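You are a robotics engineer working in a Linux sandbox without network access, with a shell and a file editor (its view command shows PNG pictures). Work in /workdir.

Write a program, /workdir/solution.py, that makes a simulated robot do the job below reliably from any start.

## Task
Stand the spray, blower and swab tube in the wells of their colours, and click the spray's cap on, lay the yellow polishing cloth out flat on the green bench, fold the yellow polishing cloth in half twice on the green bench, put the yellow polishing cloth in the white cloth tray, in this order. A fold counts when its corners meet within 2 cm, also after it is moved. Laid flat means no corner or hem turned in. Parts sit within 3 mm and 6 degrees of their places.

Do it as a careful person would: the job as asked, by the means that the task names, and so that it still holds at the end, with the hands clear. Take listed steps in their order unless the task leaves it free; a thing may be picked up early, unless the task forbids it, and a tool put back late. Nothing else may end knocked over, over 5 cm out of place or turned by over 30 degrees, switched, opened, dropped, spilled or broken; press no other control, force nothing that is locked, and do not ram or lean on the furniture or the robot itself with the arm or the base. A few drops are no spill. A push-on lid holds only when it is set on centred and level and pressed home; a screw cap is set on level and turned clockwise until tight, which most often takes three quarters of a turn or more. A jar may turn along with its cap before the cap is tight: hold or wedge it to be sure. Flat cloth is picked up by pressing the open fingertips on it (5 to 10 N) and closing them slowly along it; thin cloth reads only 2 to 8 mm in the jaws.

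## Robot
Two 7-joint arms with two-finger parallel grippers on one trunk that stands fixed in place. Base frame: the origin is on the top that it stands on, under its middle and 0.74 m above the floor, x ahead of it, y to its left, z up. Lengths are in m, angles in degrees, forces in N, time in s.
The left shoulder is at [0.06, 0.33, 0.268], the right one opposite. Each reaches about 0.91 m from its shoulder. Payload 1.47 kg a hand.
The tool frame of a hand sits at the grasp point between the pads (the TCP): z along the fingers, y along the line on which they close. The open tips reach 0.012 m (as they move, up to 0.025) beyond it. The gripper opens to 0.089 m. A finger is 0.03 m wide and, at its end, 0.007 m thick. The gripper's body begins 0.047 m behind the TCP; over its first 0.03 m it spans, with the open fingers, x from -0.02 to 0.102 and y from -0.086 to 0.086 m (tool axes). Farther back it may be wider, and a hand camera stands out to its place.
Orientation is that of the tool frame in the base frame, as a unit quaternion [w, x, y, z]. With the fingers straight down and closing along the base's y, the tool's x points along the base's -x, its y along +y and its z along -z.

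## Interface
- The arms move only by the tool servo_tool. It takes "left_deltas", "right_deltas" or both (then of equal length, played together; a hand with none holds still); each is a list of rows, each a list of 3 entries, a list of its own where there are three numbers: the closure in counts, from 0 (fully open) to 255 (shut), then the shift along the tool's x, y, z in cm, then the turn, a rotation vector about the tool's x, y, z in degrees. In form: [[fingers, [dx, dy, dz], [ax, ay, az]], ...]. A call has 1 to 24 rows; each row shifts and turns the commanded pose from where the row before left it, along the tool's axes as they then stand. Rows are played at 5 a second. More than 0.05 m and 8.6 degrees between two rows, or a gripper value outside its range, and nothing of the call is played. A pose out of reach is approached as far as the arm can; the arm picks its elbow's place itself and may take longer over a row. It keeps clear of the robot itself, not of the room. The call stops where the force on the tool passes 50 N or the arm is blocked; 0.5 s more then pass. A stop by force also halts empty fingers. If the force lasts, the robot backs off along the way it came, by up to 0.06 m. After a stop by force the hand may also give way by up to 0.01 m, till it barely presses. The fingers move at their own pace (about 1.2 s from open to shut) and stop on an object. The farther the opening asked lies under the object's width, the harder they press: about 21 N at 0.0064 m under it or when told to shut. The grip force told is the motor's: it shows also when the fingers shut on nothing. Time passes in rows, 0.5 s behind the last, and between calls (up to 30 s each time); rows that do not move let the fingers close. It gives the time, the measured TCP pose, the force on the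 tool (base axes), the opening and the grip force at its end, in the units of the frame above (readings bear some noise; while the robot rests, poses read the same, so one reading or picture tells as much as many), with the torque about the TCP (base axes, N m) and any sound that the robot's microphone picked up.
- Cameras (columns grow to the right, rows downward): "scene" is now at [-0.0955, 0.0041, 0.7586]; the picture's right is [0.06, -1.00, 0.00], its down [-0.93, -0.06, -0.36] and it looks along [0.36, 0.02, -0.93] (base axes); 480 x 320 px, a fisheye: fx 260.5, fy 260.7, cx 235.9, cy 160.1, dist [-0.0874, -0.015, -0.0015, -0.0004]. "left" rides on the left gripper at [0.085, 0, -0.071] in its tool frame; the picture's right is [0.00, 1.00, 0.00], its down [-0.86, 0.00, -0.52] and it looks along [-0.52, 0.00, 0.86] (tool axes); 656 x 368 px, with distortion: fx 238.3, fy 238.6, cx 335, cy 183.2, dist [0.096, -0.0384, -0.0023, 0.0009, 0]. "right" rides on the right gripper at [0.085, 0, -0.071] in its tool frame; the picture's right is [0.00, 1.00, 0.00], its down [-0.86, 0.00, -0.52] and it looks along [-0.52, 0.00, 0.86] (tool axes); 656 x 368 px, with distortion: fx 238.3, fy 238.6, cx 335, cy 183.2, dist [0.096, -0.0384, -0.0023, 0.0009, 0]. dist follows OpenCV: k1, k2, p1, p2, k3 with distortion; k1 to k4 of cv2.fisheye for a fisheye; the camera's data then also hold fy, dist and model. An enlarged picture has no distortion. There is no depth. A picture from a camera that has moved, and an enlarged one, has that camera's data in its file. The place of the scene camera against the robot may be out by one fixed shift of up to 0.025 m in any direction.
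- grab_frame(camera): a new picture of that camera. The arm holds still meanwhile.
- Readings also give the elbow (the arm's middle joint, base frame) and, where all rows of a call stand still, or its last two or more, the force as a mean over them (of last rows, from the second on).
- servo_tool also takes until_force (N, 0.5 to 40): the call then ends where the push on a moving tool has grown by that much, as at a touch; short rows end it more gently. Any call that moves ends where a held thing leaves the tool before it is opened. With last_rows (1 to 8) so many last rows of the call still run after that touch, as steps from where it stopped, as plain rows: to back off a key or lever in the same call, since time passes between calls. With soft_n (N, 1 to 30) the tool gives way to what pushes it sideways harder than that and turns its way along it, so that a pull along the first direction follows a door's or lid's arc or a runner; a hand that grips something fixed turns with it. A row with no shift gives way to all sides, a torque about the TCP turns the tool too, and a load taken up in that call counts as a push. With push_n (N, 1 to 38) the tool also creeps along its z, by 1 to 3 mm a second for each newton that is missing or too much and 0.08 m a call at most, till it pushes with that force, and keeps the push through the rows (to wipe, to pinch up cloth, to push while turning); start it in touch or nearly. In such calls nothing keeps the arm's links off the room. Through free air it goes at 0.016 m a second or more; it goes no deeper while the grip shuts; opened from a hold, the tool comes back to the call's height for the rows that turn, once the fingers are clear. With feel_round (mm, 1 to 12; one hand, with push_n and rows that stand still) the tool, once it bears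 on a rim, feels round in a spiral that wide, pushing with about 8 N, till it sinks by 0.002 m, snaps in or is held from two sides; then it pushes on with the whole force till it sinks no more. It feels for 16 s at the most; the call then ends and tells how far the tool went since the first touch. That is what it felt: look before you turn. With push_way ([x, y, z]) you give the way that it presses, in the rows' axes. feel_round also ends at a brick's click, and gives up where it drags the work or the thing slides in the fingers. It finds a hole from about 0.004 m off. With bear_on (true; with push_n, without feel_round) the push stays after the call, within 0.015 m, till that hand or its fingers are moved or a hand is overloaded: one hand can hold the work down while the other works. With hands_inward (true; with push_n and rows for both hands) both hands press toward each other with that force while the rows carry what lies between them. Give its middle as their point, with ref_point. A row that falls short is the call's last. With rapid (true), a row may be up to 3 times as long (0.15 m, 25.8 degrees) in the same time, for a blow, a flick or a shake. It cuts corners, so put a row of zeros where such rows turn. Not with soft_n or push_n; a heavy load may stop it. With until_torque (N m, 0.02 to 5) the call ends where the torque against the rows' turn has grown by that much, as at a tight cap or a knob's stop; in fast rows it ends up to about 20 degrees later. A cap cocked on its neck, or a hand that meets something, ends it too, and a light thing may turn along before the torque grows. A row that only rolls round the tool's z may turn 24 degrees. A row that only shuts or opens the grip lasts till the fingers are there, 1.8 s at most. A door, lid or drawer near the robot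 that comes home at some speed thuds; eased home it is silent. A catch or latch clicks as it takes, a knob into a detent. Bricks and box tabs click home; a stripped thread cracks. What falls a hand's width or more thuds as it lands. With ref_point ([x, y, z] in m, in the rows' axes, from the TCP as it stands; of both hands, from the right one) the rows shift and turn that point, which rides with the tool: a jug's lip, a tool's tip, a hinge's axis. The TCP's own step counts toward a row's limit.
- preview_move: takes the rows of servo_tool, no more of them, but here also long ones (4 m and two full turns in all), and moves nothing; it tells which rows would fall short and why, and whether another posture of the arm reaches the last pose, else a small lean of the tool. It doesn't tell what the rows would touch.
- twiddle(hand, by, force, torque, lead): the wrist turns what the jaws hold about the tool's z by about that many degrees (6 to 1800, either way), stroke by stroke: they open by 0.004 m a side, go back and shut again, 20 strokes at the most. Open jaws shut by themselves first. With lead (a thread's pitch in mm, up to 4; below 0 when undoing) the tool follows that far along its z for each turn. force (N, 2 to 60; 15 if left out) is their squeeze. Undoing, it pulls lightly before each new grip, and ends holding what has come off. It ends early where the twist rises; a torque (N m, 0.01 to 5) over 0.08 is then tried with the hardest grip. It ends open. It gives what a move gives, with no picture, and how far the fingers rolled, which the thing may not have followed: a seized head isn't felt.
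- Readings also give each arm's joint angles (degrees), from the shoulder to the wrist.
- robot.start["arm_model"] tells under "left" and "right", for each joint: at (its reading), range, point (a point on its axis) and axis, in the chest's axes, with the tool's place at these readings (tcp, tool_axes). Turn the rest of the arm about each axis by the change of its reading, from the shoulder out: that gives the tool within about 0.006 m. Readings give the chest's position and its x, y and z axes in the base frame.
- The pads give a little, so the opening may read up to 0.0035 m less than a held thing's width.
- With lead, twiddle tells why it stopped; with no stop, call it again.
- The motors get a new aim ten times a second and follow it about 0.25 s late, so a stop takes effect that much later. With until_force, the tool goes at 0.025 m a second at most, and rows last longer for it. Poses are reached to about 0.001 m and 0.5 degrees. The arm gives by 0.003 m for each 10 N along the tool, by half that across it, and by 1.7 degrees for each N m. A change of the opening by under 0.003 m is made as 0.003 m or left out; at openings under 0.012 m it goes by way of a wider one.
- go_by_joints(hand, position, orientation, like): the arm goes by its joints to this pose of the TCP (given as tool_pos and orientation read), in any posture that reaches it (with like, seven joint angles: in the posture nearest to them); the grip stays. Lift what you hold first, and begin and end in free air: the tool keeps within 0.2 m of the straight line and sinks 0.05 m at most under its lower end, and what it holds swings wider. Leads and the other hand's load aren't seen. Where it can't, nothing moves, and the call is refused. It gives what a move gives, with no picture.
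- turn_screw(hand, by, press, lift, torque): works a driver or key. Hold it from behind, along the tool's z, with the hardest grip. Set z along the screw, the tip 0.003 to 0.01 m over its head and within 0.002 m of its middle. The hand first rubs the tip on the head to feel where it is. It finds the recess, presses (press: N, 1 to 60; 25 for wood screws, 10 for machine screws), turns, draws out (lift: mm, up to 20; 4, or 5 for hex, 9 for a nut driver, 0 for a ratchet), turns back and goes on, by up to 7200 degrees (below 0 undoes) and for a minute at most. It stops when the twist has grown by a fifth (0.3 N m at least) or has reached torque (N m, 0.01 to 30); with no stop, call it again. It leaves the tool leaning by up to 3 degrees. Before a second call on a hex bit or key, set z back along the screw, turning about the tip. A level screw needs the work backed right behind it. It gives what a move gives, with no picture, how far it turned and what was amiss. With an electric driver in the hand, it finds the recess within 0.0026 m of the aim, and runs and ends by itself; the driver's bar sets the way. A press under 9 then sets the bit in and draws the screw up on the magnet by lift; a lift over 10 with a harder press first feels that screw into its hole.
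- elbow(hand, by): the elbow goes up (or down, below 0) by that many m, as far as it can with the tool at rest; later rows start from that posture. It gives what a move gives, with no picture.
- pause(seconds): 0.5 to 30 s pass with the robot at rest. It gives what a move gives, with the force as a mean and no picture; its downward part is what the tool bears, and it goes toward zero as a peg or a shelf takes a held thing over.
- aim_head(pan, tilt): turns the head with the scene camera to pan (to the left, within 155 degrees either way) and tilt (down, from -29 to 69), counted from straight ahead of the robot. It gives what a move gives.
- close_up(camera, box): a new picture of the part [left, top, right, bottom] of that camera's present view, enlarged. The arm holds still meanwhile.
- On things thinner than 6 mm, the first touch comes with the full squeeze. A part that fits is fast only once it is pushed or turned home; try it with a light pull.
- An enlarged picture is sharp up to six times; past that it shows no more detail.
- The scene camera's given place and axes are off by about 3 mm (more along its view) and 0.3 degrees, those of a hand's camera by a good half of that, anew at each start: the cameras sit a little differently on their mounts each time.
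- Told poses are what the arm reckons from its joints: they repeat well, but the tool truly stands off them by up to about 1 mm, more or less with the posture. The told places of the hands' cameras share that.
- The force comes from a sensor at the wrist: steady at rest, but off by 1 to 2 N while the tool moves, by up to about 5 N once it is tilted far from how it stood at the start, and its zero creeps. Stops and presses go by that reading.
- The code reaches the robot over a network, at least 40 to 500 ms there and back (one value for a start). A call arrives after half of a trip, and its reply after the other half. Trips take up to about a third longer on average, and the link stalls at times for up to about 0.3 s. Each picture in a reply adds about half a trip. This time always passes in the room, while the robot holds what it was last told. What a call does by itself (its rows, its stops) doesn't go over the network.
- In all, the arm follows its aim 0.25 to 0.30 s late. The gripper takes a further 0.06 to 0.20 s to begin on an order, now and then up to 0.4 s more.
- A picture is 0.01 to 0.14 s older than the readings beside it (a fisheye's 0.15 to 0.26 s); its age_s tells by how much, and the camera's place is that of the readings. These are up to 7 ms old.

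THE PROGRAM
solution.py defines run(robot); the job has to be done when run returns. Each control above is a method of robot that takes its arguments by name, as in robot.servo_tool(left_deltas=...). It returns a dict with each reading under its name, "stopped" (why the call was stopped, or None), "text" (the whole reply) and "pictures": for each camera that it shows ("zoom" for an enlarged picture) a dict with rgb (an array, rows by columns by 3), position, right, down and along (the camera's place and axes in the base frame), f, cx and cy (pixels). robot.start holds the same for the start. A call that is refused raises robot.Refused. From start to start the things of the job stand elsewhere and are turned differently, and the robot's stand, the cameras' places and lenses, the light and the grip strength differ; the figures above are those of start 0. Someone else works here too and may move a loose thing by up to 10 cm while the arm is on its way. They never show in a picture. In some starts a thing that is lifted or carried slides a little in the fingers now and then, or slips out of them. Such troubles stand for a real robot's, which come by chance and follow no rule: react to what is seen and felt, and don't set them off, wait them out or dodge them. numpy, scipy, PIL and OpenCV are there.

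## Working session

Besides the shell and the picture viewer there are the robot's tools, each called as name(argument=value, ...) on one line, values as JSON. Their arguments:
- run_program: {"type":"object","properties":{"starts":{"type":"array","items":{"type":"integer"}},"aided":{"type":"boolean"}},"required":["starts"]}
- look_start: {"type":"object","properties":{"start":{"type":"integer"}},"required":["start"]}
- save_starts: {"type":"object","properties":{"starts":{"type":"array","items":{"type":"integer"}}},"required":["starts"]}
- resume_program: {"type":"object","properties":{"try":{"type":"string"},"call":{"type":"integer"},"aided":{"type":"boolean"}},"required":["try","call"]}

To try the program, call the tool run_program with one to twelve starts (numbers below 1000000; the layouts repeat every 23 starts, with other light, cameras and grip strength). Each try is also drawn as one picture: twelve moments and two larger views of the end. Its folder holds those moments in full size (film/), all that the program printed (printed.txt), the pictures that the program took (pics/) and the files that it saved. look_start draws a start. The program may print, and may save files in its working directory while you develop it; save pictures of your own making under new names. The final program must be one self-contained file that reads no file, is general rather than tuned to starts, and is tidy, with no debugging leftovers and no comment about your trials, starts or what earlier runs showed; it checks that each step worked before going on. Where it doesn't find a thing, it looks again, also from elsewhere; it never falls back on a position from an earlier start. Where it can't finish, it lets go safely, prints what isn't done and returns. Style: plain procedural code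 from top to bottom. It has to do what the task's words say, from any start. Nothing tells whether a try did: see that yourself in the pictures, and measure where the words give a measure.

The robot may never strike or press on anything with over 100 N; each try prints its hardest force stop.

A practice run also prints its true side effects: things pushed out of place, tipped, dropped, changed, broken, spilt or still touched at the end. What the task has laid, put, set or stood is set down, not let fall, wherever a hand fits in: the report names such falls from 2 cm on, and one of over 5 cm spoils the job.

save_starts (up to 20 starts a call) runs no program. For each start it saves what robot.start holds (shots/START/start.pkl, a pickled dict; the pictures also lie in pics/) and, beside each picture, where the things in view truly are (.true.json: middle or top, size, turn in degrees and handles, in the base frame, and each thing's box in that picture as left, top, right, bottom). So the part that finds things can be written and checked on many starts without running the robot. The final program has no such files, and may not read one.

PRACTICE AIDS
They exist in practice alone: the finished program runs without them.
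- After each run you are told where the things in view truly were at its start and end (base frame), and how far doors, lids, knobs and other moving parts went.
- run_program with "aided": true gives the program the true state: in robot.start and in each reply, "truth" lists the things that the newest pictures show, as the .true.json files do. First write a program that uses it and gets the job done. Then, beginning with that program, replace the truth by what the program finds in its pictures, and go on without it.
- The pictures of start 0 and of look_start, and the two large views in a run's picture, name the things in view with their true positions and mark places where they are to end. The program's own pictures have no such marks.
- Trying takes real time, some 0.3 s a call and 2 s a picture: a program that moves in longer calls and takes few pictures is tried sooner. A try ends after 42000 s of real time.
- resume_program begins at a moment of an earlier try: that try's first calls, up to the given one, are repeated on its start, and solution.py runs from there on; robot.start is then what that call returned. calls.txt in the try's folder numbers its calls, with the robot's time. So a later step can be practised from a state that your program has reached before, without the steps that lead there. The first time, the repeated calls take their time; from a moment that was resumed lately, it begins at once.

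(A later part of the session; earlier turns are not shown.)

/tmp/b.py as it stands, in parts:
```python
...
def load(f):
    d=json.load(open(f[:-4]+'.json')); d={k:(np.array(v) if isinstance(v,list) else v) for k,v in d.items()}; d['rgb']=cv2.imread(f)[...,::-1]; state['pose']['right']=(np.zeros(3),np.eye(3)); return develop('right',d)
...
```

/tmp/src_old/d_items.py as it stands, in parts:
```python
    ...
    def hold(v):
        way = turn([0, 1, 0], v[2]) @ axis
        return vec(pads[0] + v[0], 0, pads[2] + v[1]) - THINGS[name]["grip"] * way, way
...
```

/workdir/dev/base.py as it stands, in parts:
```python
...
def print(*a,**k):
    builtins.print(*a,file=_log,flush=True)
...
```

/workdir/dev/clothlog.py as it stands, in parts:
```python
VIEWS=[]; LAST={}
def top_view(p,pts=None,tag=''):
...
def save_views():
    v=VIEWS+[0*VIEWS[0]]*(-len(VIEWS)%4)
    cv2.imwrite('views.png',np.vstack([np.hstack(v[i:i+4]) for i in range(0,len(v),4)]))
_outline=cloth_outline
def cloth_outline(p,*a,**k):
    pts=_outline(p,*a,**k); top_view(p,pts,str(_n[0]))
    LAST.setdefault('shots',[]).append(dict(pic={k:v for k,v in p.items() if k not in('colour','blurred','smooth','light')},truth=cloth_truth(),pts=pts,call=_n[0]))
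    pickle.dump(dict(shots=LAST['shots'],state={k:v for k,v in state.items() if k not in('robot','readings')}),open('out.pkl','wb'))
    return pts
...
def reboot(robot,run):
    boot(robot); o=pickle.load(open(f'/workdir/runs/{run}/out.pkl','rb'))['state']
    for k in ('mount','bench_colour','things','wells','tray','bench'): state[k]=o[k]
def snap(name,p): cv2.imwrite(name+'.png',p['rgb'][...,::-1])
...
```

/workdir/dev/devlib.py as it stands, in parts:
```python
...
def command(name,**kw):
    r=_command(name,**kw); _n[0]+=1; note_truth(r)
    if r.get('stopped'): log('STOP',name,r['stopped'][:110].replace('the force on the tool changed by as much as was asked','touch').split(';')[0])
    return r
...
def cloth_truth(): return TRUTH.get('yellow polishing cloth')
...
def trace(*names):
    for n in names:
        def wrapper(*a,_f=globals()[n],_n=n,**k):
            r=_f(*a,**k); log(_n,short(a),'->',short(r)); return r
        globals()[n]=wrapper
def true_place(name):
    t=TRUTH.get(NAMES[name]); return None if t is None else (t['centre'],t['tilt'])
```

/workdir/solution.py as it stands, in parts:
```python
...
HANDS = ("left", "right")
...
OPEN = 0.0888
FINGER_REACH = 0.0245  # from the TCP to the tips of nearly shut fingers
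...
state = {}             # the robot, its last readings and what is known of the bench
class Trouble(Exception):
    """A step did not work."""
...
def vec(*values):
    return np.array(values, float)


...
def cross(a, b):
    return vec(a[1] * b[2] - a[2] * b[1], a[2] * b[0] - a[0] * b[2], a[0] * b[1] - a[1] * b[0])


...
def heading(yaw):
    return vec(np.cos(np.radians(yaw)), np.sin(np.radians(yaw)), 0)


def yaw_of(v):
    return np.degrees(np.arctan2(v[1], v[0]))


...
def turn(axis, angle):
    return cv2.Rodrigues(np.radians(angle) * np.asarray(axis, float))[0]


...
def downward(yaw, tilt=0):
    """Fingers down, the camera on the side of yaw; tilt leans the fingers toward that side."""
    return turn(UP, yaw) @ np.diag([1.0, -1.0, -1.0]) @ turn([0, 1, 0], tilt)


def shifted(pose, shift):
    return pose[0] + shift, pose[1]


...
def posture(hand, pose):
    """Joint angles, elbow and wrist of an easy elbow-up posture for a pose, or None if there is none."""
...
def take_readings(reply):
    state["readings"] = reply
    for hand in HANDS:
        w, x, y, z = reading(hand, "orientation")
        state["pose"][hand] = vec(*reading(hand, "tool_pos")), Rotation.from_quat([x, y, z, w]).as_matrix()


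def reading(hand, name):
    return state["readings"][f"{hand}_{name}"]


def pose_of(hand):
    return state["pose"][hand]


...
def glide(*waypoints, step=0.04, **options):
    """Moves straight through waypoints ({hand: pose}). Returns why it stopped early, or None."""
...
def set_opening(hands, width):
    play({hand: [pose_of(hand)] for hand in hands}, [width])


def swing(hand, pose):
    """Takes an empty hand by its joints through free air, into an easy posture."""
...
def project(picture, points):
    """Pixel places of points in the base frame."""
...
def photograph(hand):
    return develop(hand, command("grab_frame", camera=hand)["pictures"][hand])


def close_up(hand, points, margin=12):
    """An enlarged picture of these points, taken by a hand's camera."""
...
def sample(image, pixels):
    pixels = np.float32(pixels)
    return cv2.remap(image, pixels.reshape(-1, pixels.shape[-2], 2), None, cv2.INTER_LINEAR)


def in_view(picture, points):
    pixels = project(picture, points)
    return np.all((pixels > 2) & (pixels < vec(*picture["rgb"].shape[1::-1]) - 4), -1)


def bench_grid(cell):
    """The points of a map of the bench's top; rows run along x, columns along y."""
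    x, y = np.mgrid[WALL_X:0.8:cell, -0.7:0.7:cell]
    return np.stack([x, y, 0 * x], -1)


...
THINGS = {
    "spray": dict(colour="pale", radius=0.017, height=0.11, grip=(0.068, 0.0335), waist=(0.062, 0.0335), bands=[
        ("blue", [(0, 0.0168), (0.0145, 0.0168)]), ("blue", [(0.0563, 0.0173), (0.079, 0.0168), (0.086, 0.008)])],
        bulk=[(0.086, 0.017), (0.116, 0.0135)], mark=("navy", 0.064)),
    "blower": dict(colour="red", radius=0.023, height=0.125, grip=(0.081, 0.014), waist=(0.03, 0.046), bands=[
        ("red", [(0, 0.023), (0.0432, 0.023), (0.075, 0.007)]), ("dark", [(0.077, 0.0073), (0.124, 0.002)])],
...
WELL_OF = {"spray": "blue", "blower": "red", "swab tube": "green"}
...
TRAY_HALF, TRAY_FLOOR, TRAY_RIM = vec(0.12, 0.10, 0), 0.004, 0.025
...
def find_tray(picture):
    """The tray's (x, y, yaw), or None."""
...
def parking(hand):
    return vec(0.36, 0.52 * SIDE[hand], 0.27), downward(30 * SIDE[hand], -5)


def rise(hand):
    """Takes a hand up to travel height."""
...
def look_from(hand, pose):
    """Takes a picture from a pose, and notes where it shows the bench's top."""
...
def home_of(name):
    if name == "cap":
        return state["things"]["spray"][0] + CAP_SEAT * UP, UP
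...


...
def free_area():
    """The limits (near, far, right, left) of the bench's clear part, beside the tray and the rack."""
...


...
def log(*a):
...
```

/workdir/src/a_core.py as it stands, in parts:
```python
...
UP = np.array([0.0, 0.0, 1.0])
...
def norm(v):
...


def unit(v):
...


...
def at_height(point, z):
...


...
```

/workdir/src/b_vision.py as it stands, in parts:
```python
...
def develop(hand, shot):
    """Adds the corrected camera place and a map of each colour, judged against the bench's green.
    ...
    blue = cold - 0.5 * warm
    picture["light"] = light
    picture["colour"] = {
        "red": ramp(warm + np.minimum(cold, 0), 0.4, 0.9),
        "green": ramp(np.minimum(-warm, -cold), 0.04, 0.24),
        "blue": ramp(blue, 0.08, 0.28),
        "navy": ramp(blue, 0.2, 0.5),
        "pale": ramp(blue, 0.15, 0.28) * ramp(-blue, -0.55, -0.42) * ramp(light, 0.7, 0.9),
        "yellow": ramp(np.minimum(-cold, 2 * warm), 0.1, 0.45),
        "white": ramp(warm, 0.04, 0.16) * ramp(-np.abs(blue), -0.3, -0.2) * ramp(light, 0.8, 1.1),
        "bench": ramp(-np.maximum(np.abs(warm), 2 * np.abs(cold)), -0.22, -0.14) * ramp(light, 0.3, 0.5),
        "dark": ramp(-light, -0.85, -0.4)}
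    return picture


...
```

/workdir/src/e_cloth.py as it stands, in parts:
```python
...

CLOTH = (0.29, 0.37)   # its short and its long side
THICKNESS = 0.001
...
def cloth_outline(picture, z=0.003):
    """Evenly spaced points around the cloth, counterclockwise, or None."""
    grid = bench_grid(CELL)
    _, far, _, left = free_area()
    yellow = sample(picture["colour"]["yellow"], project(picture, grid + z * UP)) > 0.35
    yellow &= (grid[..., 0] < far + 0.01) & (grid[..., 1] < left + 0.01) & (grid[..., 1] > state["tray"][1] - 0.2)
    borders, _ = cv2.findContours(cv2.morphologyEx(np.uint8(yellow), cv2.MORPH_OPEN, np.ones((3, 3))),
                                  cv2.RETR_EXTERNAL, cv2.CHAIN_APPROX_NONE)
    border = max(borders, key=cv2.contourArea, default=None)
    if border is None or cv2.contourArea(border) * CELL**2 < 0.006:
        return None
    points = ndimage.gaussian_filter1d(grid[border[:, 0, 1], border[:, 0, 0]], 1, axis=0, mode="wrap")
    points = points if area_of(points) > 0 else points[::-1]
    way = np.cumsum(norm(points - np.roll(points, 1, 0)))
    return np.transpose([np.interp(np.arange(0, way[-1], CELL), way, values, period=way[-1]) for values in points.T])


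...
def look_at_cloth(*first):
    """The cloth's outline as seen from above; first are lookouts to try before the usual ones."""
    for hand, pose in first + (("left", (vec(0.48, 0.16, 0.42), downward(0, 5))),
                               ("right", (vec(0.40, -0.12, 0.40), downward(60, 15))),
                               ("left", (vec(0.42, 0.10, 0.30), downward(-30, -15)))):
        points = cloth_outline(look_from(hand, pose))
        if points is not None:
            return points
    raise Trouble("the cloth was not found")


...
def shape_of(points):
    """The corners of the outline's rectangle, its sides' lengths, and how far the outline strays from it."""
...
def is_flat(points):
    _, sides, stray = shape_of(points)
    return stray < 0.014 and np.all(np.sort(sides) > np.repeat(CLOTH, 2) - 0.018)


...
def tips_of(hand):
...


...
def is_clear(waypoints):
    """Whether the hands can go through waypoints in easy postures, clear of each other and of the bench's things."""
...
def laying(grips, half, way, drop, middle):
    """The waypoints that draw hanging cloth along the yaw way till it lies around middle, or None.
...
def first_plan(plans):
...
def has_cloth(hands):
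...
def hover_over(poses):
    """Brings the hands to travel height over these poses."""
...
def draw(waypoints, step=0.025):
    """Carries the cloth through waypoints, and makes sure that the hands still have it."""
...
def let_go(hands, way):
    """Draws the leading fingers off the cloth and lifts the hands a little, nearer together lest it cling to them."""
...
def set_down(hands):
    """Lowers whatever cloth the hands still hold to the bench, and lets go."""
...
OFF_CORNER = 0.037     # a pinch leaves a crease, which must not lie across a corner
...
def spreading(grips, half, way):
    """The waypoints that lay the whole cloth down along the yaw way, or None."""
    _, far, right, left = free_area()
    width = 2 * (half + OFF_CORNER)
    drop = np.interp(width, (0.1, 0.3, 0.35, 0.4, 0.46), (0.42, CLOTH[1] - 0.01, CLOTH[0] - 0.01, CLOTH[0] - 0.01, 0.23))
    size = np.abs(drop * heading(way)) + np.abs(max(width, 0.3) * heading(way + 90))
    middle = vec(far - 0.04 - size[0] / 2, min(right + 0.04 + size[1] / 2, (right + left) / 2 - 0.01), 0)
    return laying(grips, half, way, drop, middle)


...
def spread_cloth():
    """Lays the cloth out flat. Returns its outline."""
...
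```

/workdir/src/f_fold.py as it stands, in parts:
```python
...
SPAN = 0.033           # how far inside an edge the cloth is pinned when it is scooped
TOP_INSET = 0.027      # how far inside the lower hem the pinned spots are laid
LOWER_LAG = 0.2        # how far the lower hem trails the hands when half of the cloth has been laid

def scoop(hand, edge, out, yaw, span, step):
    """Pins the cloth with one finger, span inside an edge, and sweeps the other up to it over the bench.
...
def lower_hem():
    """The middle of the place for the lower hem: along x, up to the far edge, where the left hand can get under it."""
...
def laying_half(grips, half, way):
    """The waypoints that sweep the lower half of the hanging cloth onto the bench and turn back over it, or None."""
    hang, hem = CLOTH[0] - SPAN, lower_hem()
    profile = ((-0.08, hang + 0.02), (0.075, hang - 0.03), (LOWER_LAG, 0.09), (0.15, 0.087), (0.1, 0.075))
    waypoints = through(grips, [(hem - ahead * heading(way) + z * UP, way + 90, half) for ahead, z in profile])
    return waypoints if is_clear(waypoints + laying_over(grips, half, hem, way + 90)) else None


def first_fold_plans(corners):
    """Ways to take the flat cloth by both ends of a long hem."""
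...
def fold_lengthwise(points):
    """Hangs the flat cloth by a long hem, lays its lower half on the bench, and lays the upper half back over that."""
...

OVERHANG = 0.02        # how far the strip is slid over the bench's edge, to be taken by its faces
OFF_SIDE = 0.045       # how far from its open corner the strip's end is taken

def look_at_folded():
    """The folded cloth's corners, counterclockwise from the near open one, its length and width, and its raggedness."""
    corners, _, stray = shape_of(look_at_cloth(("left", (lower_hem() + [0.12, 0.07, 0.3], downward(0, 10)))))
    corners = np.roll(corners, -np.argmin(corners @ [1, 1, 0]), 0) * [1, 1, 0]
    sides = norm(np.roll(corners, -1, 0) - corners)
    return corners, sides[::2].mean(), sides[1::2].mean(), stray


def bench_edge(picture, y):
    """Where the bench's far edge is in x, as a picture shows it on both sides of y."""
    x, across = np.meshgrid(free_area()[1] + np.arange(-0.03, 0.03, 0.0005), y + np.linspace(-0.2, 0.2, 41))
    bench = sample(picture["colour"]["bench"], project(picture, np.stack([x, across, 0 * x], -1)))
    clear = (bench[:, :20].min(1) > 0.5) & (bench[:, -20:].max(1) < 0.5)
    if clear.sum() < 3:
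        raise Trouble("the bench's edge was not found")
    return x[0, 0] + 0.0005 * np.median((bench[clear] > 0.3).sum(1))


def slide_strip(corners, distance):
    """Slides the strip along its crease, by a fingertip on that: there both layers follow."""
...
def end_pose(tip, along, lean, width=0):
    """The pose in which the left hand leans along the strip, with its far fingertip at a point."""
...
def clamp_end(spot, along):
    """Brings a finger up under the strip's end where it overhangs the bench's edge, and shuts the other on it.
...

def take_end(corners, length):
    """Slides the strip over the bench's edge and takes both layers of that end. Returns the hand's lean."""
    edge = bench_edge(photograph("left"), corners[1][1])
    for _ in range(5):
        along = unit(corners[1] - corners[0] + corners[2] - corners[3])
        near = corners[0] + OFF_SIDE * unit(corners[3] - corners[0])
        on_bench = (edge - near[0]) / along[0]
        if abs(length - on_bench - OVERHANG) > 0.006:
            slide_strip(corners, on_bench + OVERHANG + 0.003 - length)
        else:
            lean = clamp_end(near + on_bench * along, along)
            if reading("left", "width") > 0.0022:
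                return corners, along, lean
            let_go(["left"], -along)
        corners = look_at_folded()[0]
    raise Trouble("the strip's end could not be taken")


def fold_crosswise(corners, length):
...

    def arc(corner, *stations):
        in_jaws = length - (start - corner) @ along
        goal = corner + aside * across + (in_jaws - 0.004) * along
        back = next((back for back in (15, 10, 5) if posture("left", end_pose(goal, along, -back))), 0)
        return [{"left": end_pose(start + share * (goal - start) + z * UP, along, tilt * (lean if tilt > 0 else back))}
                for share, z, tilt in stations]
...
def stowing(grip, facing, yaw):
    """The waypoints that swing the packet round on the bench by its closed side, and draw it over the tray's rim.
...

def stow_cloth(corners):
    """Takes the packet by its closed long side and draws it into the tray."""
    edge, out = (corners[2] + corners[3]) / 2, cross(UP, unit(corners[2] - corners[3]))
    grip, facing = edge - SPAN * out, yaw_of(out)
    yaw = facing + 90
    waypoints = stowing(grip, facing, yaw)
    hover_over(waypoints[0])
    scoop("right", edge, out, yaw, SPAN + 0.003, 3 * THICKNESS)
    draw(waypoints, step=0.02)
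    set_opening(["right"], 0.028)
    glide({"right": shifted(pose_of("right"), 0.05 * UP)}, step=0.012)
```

run_program(starts=[1], aided=true)

```text
start 1: the program ran to its end; ended at 20 s after 10 calls; force stops 0; side effects: none; picture: runs/050_start1/film.png
truly, at the start (base frame, m): cleaner spray middle [0.275, -0.362, 0.055], turned 29.0 degrees; dust blower middle [0.118, -0.224, 0.063], turned -90.0 degrees; swab tube middle [0.587, -0.326, 0.045], turned -157.0 degrees; spray cap middle [0.51, -0.358, 0.015], turned -42.0 degrees; yellow polishing cloth middle [0.262, 0.199, 0.02], its own corners [[0.325, 0.157, 0.001], [0.372, 0.218, 0.014], [0.195, 0.275, 0.001], [0.24, 0.071, 0.003]], 23% lying open; green bench top [0.21, 0.05, 0.0], turned 90.0 degrees; white cloth tray top [0.43, -0.17, 0.004], turned 90.0 degrees; white cloth tray middle [0.43, -0.17, 0.013], turned 90.0 degrees
truly, at the end (base frame, m): cleaner spray middle [0.275, -0.362, 0.055], turned 29.0 degrees; dust blower middle [0.118, -0.224, 0.063], turned -90.0 degrees; swab tube middle [0.587, -0.326, 0.045], turned -157.0 degrees; spray cap middle [0.51, -0.358, 0.015], turned -42.0 degrees; yellow polishing cloth middle [0.262, 0.199, 0.02], its own corners [[0.325, 0.157, 0.001], [0.372, 0.218, 0.014], [0.195, 0.275, 0.001], [0.24, 0.071, 0.003]], 23% lying open; green bench top [0.21, 0.05, 0.0], turned 90.0 degrees; white cloth tray top [0.43, -0.17, 0.004], turned 90.0 degrees; white cloth tray middle [0.43, -0.17, 0.013], turned 90.0 degrees
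-0.006 [ 0.6097  0.2996 -0.0052] [0.9, -0.1, -0.2]
-0.015 [ 0.6096  0.3001 -0.0142] [1.4, 0.0, -0.3]
```

```bash
cd /workdir
cat > /tmp/y.py <<'E'
import pickle,glob,numpy as np
exec(open('/workdir/solution.py').read().split('# ======== dev only')[0])
np.set_printoptions(precision=2,suppress=True,linewidth=200)
for f in sorted(glob.glob('/workdir/runs/02[48]_*/out.pkl'))+['/workdir/runs/049_start1/out.pkl']:
    o=pickle.load(open(f,'rb')); state.update(o['state'])
    s=o['shots'][-1]; p=s['pic']
    sm=cv2.GaussianBlur(np.float32(p['rgb']),(0,0),.8); r,g,b=cv2.split(sm+4); bw,bc,bl=state['bench_colour']['left']
    warm,cold=np.log(r/g)-bw,np.log(b/g)-bc
    grid=bench_grid(.004); px=project(p,grid); iv=in_view(p,grid)
    C,W=sample(cold,px),sample(warm,px); far=free_area()[1]
    cl=(C<-.5)&(W>.2)&iv&(grid[...,0]<far); fl=(grid[...,0]>far+.04)&iv&(abs(grid[...,1]-.1)<.3)
    print(f[14:26],'cloth',np.percentile(-C[cl],[10,50,90]),np.percentile(W[cl],[5,50]),'rgb',np.median(sample(sm,px)[cl],0).round(),'floor',np.percentile(-C[fl],[50,99]) if fl.any() else None,np.array([bw,bc,bl]))
E
python3 /tmp/y.py
```

```text
024_start1/o cloth [0.88 1.15 1.18] [0.39 0.43] rgb [221. 193.  52.] floor None [ -0.29  -0.12 129.95]
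024_start12/ cloth [1.05 1.14 1.17] [0.43 0.44] rgb [182. 163.  45.] floor None [ -0.34  -0.09 101.24]
024_start16/ cloth [0.74 1.11 1.17] [0.39 0.44] rgb [205. 167.  47.] floor None [ -0.24  -0.13 116.87]
024_start17/ cloth [0.92 1.14 1.19] [0.43 0.45] rgb [199. 167.  44.] floor None [ -0.27  -0.14 108.03]
024_start18/ cloth [0.83 1.12 1.18] [0.4  0.44] rgb [179. 153.  42.] floor None [ -0.29  -0.11 106.7 ]
024_start21/ cloth [0.7  1.08 1.19] [0.41 0.44] rgb [196. 165.  46.] floor None [ -0.26  -0.15 118.  ]
024_start6/o cloth [0.68 1.05 1.18] [0.4  0.44] rgb [181. 151.  44.] floor None [ -0.26  -0.12 107.62]
024_start9/o cloth [1.01 1.14 1.19] [0.41 0.44] rgb [189. 156.  41.] floor [0.07 0.1 ] [-0.25 -0.14 98.99]
028_start1/o cloth [1.02 1.15 1.18] [0.41 0.43] rgb [217. 190.  50.] floor None [ -0.3   -0.12 116.94]
028_start12/ cloth [1.05 1.13 1.17] [0.43 0.44] rgb [189. 170.  48.] floor None [ -0.34  -0.09 105.02]
028_start17/ cloth [0.73 1.09 1.22] [0.42 0.45] rgb [175. 146.  41.] floor None [-0.27 -0.14 99.96]
028_start18/ cloth [0.62 0.9  1.16] [0.42 0.44] rgb [179. 154.  53.] floor None [ -0.29  -0.11 110.66]
028_start19/ cloth [0.78 1.06 1.18] [0.41 0.43] rgb [207. 171.  50.] floor None [ -0.24  -0.12 119.79]
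028_start21/ cloth [0.6  1.03 1.23] [0.42 0.45] rgb [185. 154.  44.] floor None [ -0.27  -0.15 116.94]
028_start6/o cloth [0.67 1.01 1.2 ] [0.41 0.44] rgb [183. 154.  46.] floor None [ -0.26  -0.12 106.8 ]
028_start9/o cloth [0.64 1.05 1.21] [0.4  0.43] rgb [182. 150.  43.] floor [0.08 0.1 ] [ -0.24  -0.13 111.37]
049_start1/o cloth [0.95 1.15 1.23] [0.47 0.49] rgb [230. 190.  50.] floor [0.12 0.15] [ -0.3   -0.12 126.74]
```

```bash
cd /workdir; sed -i 's/"yellow": ramp(np.minimum(-cold, 2 \* warm), 0.1, 0.45)/"yellow": ramp(np.minimum(-cold, 2 * warm), 0.15, 0.75)/' src/b_vision.py
python3 - <<'E'
s=open('/workdir/src/e_cloth.py').read()
s=s.replace('project(picture, grid + z * UP)) > 0.35','project(picture, grid + z * UP)) > 0.45').replace('(grid[..., 0] < far + 0.01)','(grid[..., 0] < far + 0.05)')
open('/workdir/src/e_cloth.py','w').write(s)
E
cat > dev/redo.py <<'E'
import pickle,glob,numpy as np
for f in sorted(glob.glob('/workdir/src/[a-y]_*.py')): exec(open(f).read())
np.set_printoptions(precision=3,suppress=True,linewidth=200)
def redevelop(p,hand='left'):
    state['pose'][hand]=(np.zeros(3),np.eye(3)); q=develop(hand,{k:v for k,v in p.items() if k!='axes'}); q['position']=p['position']; return q
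E
cat > /tmp/y.py <<'E'
exec(open('/workdir/dev/redo.py').read())
for f in sorted(glob.glob('/workdir/runs/02[48]_*/out.pkl'))+['/workdir/runs/049_start1/out.pkl']:
    o=pickle.load(open(f,'rb')); state.update(o['state'])
    for s in o['shots']:
        t=s['truth']
        if t and (t['lies_open']>.9 or '049' in f):
            pts=cloth_outline(redevelop(s['pic'])); c,sides,stray=shape_of(pts); k=np.array(t['own_corners'])
            out=[(1000*(lambda d:d@unit(at_height(q-c.mean(0),0)))(at_height(q-k[np.argmin(norm(k-q))],0))).round() for q in c]
            print(f[14:26],s['call'],t['lies_open'],np.sort(sides),round(stray,3),'true',np.sort(norm(k-np.roll(k,1,0))),np.array(out),k[:,2].max(),t['top_z'])
E
python3 /tmp/y.py
```

```text
024_start1/o 61 0.96 [0.281 0.283 0.366 0.376] 0.005 true [0.282 0.284 0.366 0.368] [0. 1. 1. 3.] 0.001 0.016
024_start12/ 61 0.98 [0.292 0.294 0.362 0.373] 0.02 true [0.261 0.281 0.348 0.373] [-7.  3.  5. 39.] 0.008 0.013
024_start12/ 79 0.95 [0.279 0.288 0.361 0.378] 0.017 true [0.229 0.282 0.36  0.367] [ 1.  3. 11. 32.] 0.007 0.021
024_start12/ 148 0.96 [0.279 0.286 0.367 0.372] 0.024 true [0.254 0.28  0.344 0.366] [37.  0. -0.  7.] 0.014 0.016
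024_start16/ 46 0.97 [0.284 0.285 0.368 0.372] 0.011 true [0.286 0.293 0.357 0.374] [ 0. -3.  2.  0.] 0.002 0.015
024_start17/ 60 0.93 [0.274 0.299 0.347 0.372] 0.016 true [0.289 0.29  0.332 0.352] [-1. 12.  3.  9.] 0.01 0.018
024_start17/ 94 0.96 [0.294 0.295 0.34  0.385] 0.012 true [0.29  0.29  0.333 0.37 ] [ 0.  5. 11.  6.] 0.011 0.017
024_start17/ 128 0.96 [0.295 0.296 0.337 0.38 ] 0.019 true [0.286 0.29  0.336 0.361] [-1.  1. 17.  7.] 0.016 0.017
024_start17/ 146 0.93 [0.273 0.297 0.362 0.362] 0.02 true [0.277 0.285 0.331 0.354] [-12.   9.   3.  38.] 0.013 0.02
024_start18/ 60 0.96 [0.282 0.283 0.373 0.376] 0.006 true [0.282 0.286 0.367 0.371] [ 2. -1.  2.  2.] 0.001 0.016
024_start21/ 60 0.98 [0.283 0.291 0.368 0.371] 0.014 true [0.286 0.293 0.353 0.367] [11. -6.  5.  3.] 0.003 0.015
024_start6/o 61 0.95 [0.28  0.284 0.372 0.373] 0.008 true [0.28  0.291 0.369 0.369] [-7.  0.  7.  1.] 0.005 0.016
024_start9/o 76 0.91 [0.274 0.284 0.344 0.363] 0.009 true [0.277 0.283 0.34  0.361] [-2. -1.  6.  1.] 0.011 0.02
028_start1/o 61 0.96 [0.28  0.284 0.367 0.371] 0.007 true [0.284 0.284 0.37  0.371] [-5.  1. -2.  1.] 0.008 0.015
028_start12/ 61 0.97 [0.282 0.287 0.371 0.372] 0.008 true [0.281 0.283 0.364 0.376] [-3.  5.  6. -1.] 0.015 0.015
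028_start18/ 107 0.95 [0.289 0.292 0.359 0.363] 0.008 true [0.277 0.288 0.368 0.369] [-7.  3.  4. -2.] 0.004 0.016
028_start19/ 43 0.96 [0.286 0.296 0.359 0.364] 0.013 true [0.268 0.295 0.37  0.372] [ 1.  3.  3. -8.] 0.002 0.014
028_start21/ 61 0.93 [0.274 0.275 0.367 0.373] 0.011 true [0.28  0.284 0.367 0.368] [ 6.  0. -5. -7.] 0.009 0.016
028_start6/o 44 0.97 [0.281 0.293 0.368 0.373] 0.024 true [0.255 0.286 0.337 0.364] [49.  3.  5. -1.] 0.002 0.015
028_start6/o 61 0.97 [0.28  0.29  0.368 0.372] 0.006 true [0.283 0.291 0.362 0.374] [-2.  1.  2. -1.] 0.003 0.015
028_start9/o 74 0.94 [0.287 0.295 0.358 0.36 ] 0.014 true [0.274 0.288 0.364 0.367] [ 2.  2.  4. -5.] 0.004 0.015
028_start9/o 121 0.95 [0.283 0.291 0.365 0.372] 0.021 true [0.263 0.29  0.349 0.373] [30. -8.  4.  0.] 0.005 0.019
028_start9/o 138 0.96 [0.272 0.288 0.369 0.376] 0.012 true [0.261 0.292 0.36  0.363] [22. -5.  8. -3.] 0.002 0.016
049_start1/o 2 0.96 [0.28  0.284 0.368 0.371] 0.007 true [0.284 0.284 0.37  0.371] [-4.  1. -2.  1.] 0.008 0.015
049_start1/o 35 0.52 [0.145 0.147 0.371 0.381] 0.006 true [0.002 0.004 0.367 0.372] [58. -5.  3. 58.] 0.009 0.015
049_start1/o 45 0.51 [0.144 0.147 0.374 0.381] 0.005 true [0.004 0.005 0.369 0.375] [-5.  2. 56. 58.] 0.009 0.015
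049_start1/o 62 0.27 [0.14  0.158 0.181 0.2  ] 0.011 true [0.004 0.011 0.012 0.014] [  1. 136. 228. 103.] 0.009 0.023
049_start1/o 77 0.25 [0.144 0.147 0.193 0.195] 0.005 true [0.002 0.009 0.014 0.016] [230.  93.   1. 146.] 0.015 0.033
```

```bash
cd /workdir; python3 - <<'E'
import re
s=open('src/e_cloth.py').read()
s=s.replace('CLOTH = (0.29, 0.37)   #','CLOTH = (0.283, 0.37)  #')
s=s.replace('''        points = cloth_outline(look_from(hand, pose))
        if points is not None:
            return points
''','''        points = cloth_outline(look_from(hand, pose))
        if points is not None:
            sharper = cloth_outline(close_up(hand, points, 20))
            return points if sharper is None else sharper
''')
s=s.replace("return stray < 0.014 and np.all(np.sort(sides) > np.repeat(CLOTH, 2) - 0.018)","return stray < 0.011 and np.all(np.sort(sides) > np.repeat(CLOTH, 2) - 0.014)")
s=s.replace("(0.42, CLOTH[1] - 0.01, CLOTH[0] - 0.01, CLOTH[0] - 0.01, 0.23)","(0.42, CLOTH[1] - 0.01, CLOTH[0] - 0.005, CLOTH[0] - 0.005, 0.23)")
open('src/e_cloth.py','w').write(s)

s=open('src/f_fold.py').read()
s=s.replace("hang, hem = CLOTH[0] - SPAN, lower_hem()","hang, hem = CLOTH[0] - SPAN + 0.007, lower_hem()")
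s=s.replace("LOWER_LAG = 0.2        #","LOWER_LAG = 0.21       #")
a=s.index('def look_at_folded'); b=s.index('def bench_edge')
s=s[:a]+'''def look_at_folded(length):
    """The corners of the folded cloth, counterclockwise from the near open one. Makes sure that it is neat."""
    corners, _, stray = shape_of(look_at_cloth(("left", (lower_hem() + [0.12, 0.07, 0.3], downward(0, 10)))))
    corners = np.roll(corners, -np.argmin(corners @ [1, 1, 0]), 0) * [1, 1, 0]
    excess = norm(np.roll(corners, -1, 0) - corners) - np.tile([length, CLOTH[0] / 2], 2) - 0.004
    if stray > 0.025 or np.abs(excess).max() > 0.025:
        raise Trouble("the cloth's corners do not meet")
    return corners


'''+s[b:]
a=s.index('def take_end'); b=s.index('    def arc(')
s=s[:a]+'''def take_end(corners):
    """Slides the strip over the bench's edge and takes both layers of that end. Returns its corners and the hand's lean."""
    edge = bench_edge(photograph("left"), corners[1][1])
    for _ in range(5):
        along = unit(corners[1] - corners[0] + corners[2] - corners[3])
        end = corners[1] + OFF_SIDE * unit(corners[2] - corners[1])
        overhang = (end[0] - edge) / along[0]
        if abs(overhang - OVERHANG) > 0.005:
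            slide_strip(corners, OVERHANG + 0.002 - overhang)
        else:
            lean = clamp_end(end - overhang * along, along)
            if reading("left", "width") > 0.0022:
                return corners, along, lean
            let_go(["left"], -along)
        corners = look_at_folded(CLOTH[1])
    raise Trouble("the strip's end could not be taken")


def fold_crosswise(corners):
    """Carries the strip's far end over to its near end."""
    corners, along, lean = take_end(corners)
    start, across = at_height(tips_of("left"), 0), cross(UP, along)
    aside, in_jaws = (start - corners[1]) @ across, (corners[1] - start) @ along

'''+s[b:]
s=s.replace('''        in_jaws = length - (start - corner) @ along
        goal = corner + aside * across + (in_jaws - 0.004) * along''','''        goal = corner + aside * across + (in_jaws + 0.006) * along''')
s=s.replace("OVERHANG = 0.02        #","OVERHANG = 0.016       #")
a=s.index('def stow_cloth')
s=s[:a]+'''def look_at_tray():
    """Finds the tray anew. Returns the outline of the cloth, where that is in view."""
    x, y, _ = state["tray"]
    picture = look_from("right", (vec(x + 0.07, y, 0.26), downward(0, 5)))
    tray = find_tray(picture)
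    state["tray"] = state["tray"] if tray is None else tray
    return cloth_outline(picture, TRAY_FLOOR + 0.004)


def stow_cloth(corners):
    """Takes the packet by its closed long side and draws it into the tray."""
    look_at_tray()
    edge, out = (corners[2] + corners[3]) / 2, cross(UP, unit(corners[2] - corners[3]))
    grip, facing = edge - SPAN * out, yaw_of(out)
    yaw = first_plan(yaw for yaw in (facing + 90, facing + 270) if is_clear(stowing(grip, facing, yaw)))
    waypoints = stowing(grip, facing, yaw)
    hover_over(waypoints[0])
    for _ in range(3):
        scoop("right", edge, out, yaw, SPAN + 0.003, 3 * THICKNESS)
        if reading("right", "width") > 0.0036:
            break
        let_go(["right"], out)
    draw(waypoints, step=0.02)
    set_opening(["right"], 0.028)
    glide({"right": shifted(pose_of("right"), 0.05 * UP)}, step=0.012)


def check_stowed():
    """Makes sure that the packet lies in the tray, and is still neat."""
    points = look_at_tray()
    x, y, yaw = state["tray"]
    if points is None or np.any(np.abs((points - [x, y, 0]) @ turn(UP, yaw))[:, :2] > TRAY_HALF[:2]):
        raise Trouble("the cloth does not lie in the tray")
    _, sides, stray = shape_of(points)
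    if stray > 0.025 or np.abs(np.sort(sides) - np.repeat(CLOTH, 2) / 2 - 0.004).max() > 0.025:
        raise Trouble("the cloth's corners do not meet")
'''
open('src/f_fold.py','w').write(s)

open('src/z_main.py','w').write('''

# ---------------------------------------------------------------- the job

def let_go_safely():
    """Sets down whatever the hands hold."""
    for hand in HANDS:
        if state["opening"][hand] == 0 and reading(hand, "width") > 0.009:
            position, axes = pose_of(hand)
            glide({hand: (at_height(position, FINGER_REACH), axes)}, step=0.005, until_force=4)
            set_opening([hand], min(reading(hand, "width") + 0.014, OPEN))
    holding = [hand for hand in HANDS if state["opening"][hand] == 0 and has_cloth([hand])]
    if holding:
        set_down(holding)


def attempt(step, *arguments):
    """Runs a step. Returns what went wrong, or None."""
    try:
        step(*arguments)
        return None
    except Trouble as trouble:
        if step is not let_go_safely:
            attempt(let_go_safely)
        return str(trouble)


def do_cloth():
    fold_lengthwise(spread_cloth())
    fold_crosswise(look_at_folded(CLOTH[1]))
    stow_cloth(look_at_folded(CLOTH[1] / 2))
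    check_stowed()


def clear_hand(hand):
    rise(hand)
    swing(hand, parking(hand))


def run(robot):
    state.update(robot=robot, pose={}, mount={}, bench_colour={}, things={}, done=[], wells=None, tray=None,
                 bench=False, heard="", doubts=[], opening=dict.fromkeys(HANDS, OPEN))
    take_readings(robot.start)
    undone = {"the job": attempt(survey_bench)}
    if not undone["the job"]:
        for name in 2 * list(THINGS):
            if name not in state["done"] and (name != "cap" or "spray" in state["done"]):
                undone[f"putting the {name} in its place"] = attempt(put_home, name)
        if "spray" not in state["done"]:
            undone["putting the cap in its place"] = "the spray is not in its well"
        for _ in range(3):
            undone["folding and stowing the cloth"] = attempt(do_cloth)
            if not undone["folding and stowing the cloth"]:
                break
    for hand in HANDS:
        undone[f"taking the {hand} hand clear"] = attempt(clear_hand, hand)
    for step, reason in undone.items():
        if reason:
            print(f"Not done: {step}, as {reason}.")
    for doubt in state["doubts"]:
        print(f"Not sure: {doubt}.")
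''')
E
cat > dev/build.sh <<'E'
cd /workdir; cat src/*.py dev/devlib.py "$@" > solution.py; python3 -m py_compile solution.py
E
cat > dev/hooks.py <<'E'
def K():
    TRUTH.pop('yellow polishing cloth',None); command('grab_frame',camera='scene'); c=cloth_truth()
    return np.array(c['own_corners']) if c else np.zeros((4,3))
def mm(v): return (np.asarray(v)*1000).round().astype(int).tolist()
def gaps(tag):
    k=K(); log(tag,mm(k),'gaps',mm(norm(k-np.roll(k,-1,0))),mm(norm(k[:2]-k[2:])),'tips',[mm(tips_of(h)) for h in HANDS if tips_of(h)[2]<.06]); return k
def after(name,f):
    g=globals()[name]
    def w(*a,**k):
        r=g(*a,**k); f(r,*a); return r
    globals()[name]=w
def before(name,f):
    g=globals()[name]
    def w(*a,**k):
        f(*a); return g(*a,**k)
    globals()[name]=w
PHASE=['items']
def phase(n): return lambda *a:(PHASE.__setitem__(0,n),log('==',n))
def _cn(r,pic,guess,*a):
    c=cloth_truth()
    if c and r is not None:
        k=np.array(c['own_corners']); i=np.argsort(norm(k-r))[:2]; log('corner',mm((r-guess)[:2]),'truth-found',[mm(k[j]-r) for j in i if norm(k[j]-r)<.04])
    else: log('corner',r,guess)
after('corner_near',_cn)
after('scoop',lambda r,h,*a:log('scoop',h,reading(h,'width'),reading(h,'finger_force')))
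after('pinch',lambda r,p:log('pinch',[reading(h,'width') for h in p]))
after('stretch',lambda r,*a:log('stretch',round(2*(r+OFF_CORNER)+.015,3)))
after('clamp_end',lambda r,*a:(log('clamp',r,reading('left','width')),gaps('clamped')))
after('slide_strip',lambda r,c,d:log('slid',mm(d)))
def _shape(r,p):
    c=cloth_truth(); log('shape',mm(r[1]),mm(r[2]),'open',c and c['lies_open'],mm(r[0][:,:2]))
after('shape_of',_shape)
after('put_home',lambda r,n:log('home',n,true_place(n)))
after('attempt',lambda r,*a:r and log('TROUBLE',r))
before('set_down',lambda *a:log('set_down',a))
before('spread_cloth',phase('spread')); before('fold_lengthwise',phase('fold1')); before('fold_crosswise',phase('fold2')); before('stow_cloth',phase('stow'))
after('spread_cloth',lambda r:gaps('FLAT')); after('fold_lengthwise',lambda *a:gaps('FOLD1')); after('fold_crosswise',lambda *a:gaps('FOLD2')); after('stow_cloth',lambda *a:gaps('END'))
before('let_go',lambda *a:PHASE[0]=='fold1' and gaps('held'))
before('pat',lambda *a:PHASE[0]!='spread' and gaps('unpatted'))
after('draw',lambda r,w:PHASE[0]=='fold2' and tips_of('left')[2]<.04 and gaps('held2'))
trace('transfer')
E
python3 - <<'E'
s=open('/workdir/dev/clothlog.py').read()
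s=s.replace("pts=_outline(p,*a,**k); top_view(p,pts,str(_n[0]))","pts=_outline(p,*a,**k)\n    if p['f']<300 and PHASE[0]!='stow': return pts\n    top_view(p,pts,str(_n[0]))")
s=s.replace("v=VIEWS+[0*VIEWS[0]]*(-len(VIEWS)%4)","v=VIEWS+[0*VIEWS[0]]*(-len(VIEWS)%5)").replace("np.hstack(v[i:i+4]) for i in range(0,len(v),4)","np.hstack(v[i:i+5]) for i in range(0,len(v),5)")
s=s.replace("for k in ('mount','bench_colour','things','wells','tray','bench')","for k in ('mount','bench_colour','things','wells','tray','bench','done')")
open('/workdir/dev/clothlog.py','w').write(s)
E
cat > /tmp/p.py <<'E'
exec(open('/workdir/dev/redo.py').read())
import time
for run in ('028_start1','028_start6','028_start9','028_start18','028_start19'):
    o=pickle.load(open(f'/workdir/runs/{run}/out.pkl','rb')); state.update(o['state'])
    for n,c in WELL_OF.items(): state['things'][n]=(state['wells'][c],UP)
    state['things']['cap']=home_of('cap')
    near,far,right,left=free_area(); out=[]
    for sx,sy in (CLOTH,CLOTH[::-1]):
        m=vec(far-.04-sx/2,min(right+.04+sy/2,(right+left)/2-.01),0)
        c=m+vec([-1,-1,0],[1,-1,0],[1,1,0],[-1,1,0])*[sx/2,sy/2,0]
        out.append([None if p is None else p['grips'] for p in first_fold_plans(c)])
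    h=lower_hem(); grip=vec(far+.016-.37+.093,h[1]+.146-SPAN,0)
    lean=[l for l in (25,22,19,16) if all(posture('left',end_pose(vec(far+o_,h[1]+OFF_SIDE,z),vec(1,0,0),l,.08)) for o_,z in((.035,.03),(.035,-.024)))]
    back=[b for b in (15,10,5,0) if posture('left',end_pose(vec(far-.34,h[1]+OFF_SIDE,.01),vec(1,0,0),-b))]
    print(run,np.round(free_area(),3),h,out,[is_clear(stowing(grip,90,y)) for y in (180,0)],lean,back)
E
python3 /tmp/p.py
```

```text
028_start1 [ 0.13  0.61 -0.04  0.49] [0.407 0.055 0.   ] [[{'left': (-1, 0), 'right': (1, 0)}, None, None, {'right': (-1, 0), 'left': (1, 0)}], [None, None, None, None]] [True, False] [25, 22, 19, 16] [15, 10, 5, 0]
028_start6 [ 0.13   0.61  -0.089  0.44 ] [0.407 0.055 0.   ] [[{'left': (-1, 0), 'right': (1, 0)}, None, None, {'right': (-1, 0), 'left': (1, 0)}], [None, None, None, None]] [True, False] [25, 22, 19, 16] [15, 10, 5, 0]
028_start9 [ 0.13   0.56  -0.089  0.44 ] [0.357 0.005 0.   ] [[None, None, None, {'right': (-1, 0), 'left': (1, 0)}], [None, None, None, None]] [True, False] [25, 22, 19, 16] [15, 10, 5, 0]
028_start18 [ 0.13   0.61  -0.139  0.39 ] [0.407 0.055 0.   ] [[{'left': (-1, 0), 'right': (1, 0)}, None, None, {'right': (-1, 0), 'left': (1, 0)}], [None, None, None, None]] [True, False] [25, 22, 19, 16] [15, 10, 5, 0]
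028_start19 [ 0.13   0.61  -0.039  0.49 ] [0.407 0.055 0.   ] [[{'left': (-1, 0), 'right': (1, 0)}, None, None, {'right': (-1, 0), 'left': (1, 0)}], [None, None, None, None]] [True, False] [25, 22, 19, 16] [15, 10, 5, 0]
```

```bash
cd /workdir; cat > /tmp/p.py <<'E'
exec(open('/workdir/dev/redo.py').read())
for run in ('028_start1','028_start6','028_start9','028_start18','7'):
    o=pickle.load(open(f'/workdir/runs/{run if run!="7" else "028_start9"}/out.pkl','rb')); state.update(o['state'])
    if run=='7':
        state['bench']=np.roll(state['bench'],-10,1); state['tray']=state['tray']-[0,.05,0]; state['wells']={c:w-[0,.05,0] for c,w in state['wells'].items()}
    for n,c in WELL_OF.items(): state['things'][n]=(state['wells'][c],UP)
    state['things']['cap']=home_of('cap')
    near,far,right,left=free_area(); print(run,np.round(free_area(),3))
    for sx,sy in (CLOTH,CLOTH[::-1]):
        out=[]
        for gap in (.02,.04,.06,.08,.1,.12,.14):
            m=vec(far-.04-sx/2,right+gap+sy/2,0); r=''
            for yaw in (-8,0,8):
                c=m+(vec([-1,-1,0],[1,-1,0],[1,1,0],[-1,1,0])*[sx/2,sy/2,0])@turn(UP,yaw).T
                r+=str(sum(p is not None for p in first_fold_plans(c)))
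            w=sy/2-OFF_CORNER
            out.append(r+('+' if laying({'right':(-1,0),'left':(1,0)},w,0,sx-.007,m) or laying({'right':(-1,180),'left':(1,180)},w,0,sx-.007,m) or laying({'right':(-1,0),'left':(1,180)},w,0,sx-.007,m)  or laying({'right':(-1,180),'left':(1,0)},w,0,sx-.007,m) else '-'))
        print('  ',sx,out)
E
time python3 /tmp/p.py
```

```text
028_start1 [ 0.13  0.61 -0.04  0.49]
   0.283 ['221+', '221+', '221+', '221+', '221+', '221+', '222+']
   0.37 ['200+', '200+', '222+', '222+', '222+', '222+', '122+']
028_start6 [ 0.13   0.61  -0.089  0.44 ]
   0.283 ['222+', '221+', '221+', '221+', '221+', '221+', '221+']
   0.37 ['201-', '200+', '222+', '222+', '222+', '222+', '222+']
028_start9 [ 0.13   0.56  -0.089  0.44 ]
   0.283 ['111+', '111+', '111+', '111+', '111+', '111+', '111+']
   0.37 ['201-', '201-', '222+', '222+', '222+', '222+', '222+']
028_start18 [ 0.13   0.61  -0.139  0.39 ]
   0.283 ['222+', '222+', '222+', '222+', '221+', '221+', '221+']
   0.37 ['201-', '201-', '223-', '223-', '222+', '222+', '222+']
7 [ 0.13   0.56  -0.139  0.39 ]
   0.283 ['211+', '111+', '111+', '111+', '111+', '111+', '111+']
   0.37 ['201-', '201-', '223-', '223-', '222-', '222+', '222+']
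real	0m39.638s
user	0m39.645s
sys	0m0.188s
```

```bash
cd /workdir; python3 - <<'E'
s=open('src/e_cloth.py').read()
s=s.replace('''    size = np.abs(drop * heading(way)) + np.abs(max(width, 0.3) * heading(way + 90))
    middle = vec(far - 0.04 - size[0] / 2, min(right + 0.04 + size[1] / 2, (right + left) / 2 - 0.01), 0)
    return laying(grips, half, way, drop, middle)''','''    depth = max(width, 0.3) if way % 180 else drop
    return laying(grips, half, way, drop, vec(far - 0.04 - depth / 2, (right + left) / 2 - 0.01, 0))''')
open('src/e_cloth.py','w').write(s)
E
sh dev/build.sh dev/clothlog.py dev/hooks.py; python3 -m pyflakes solution.py 2>&1 | head
```

```text
python3.13: No module named pyflakes
```

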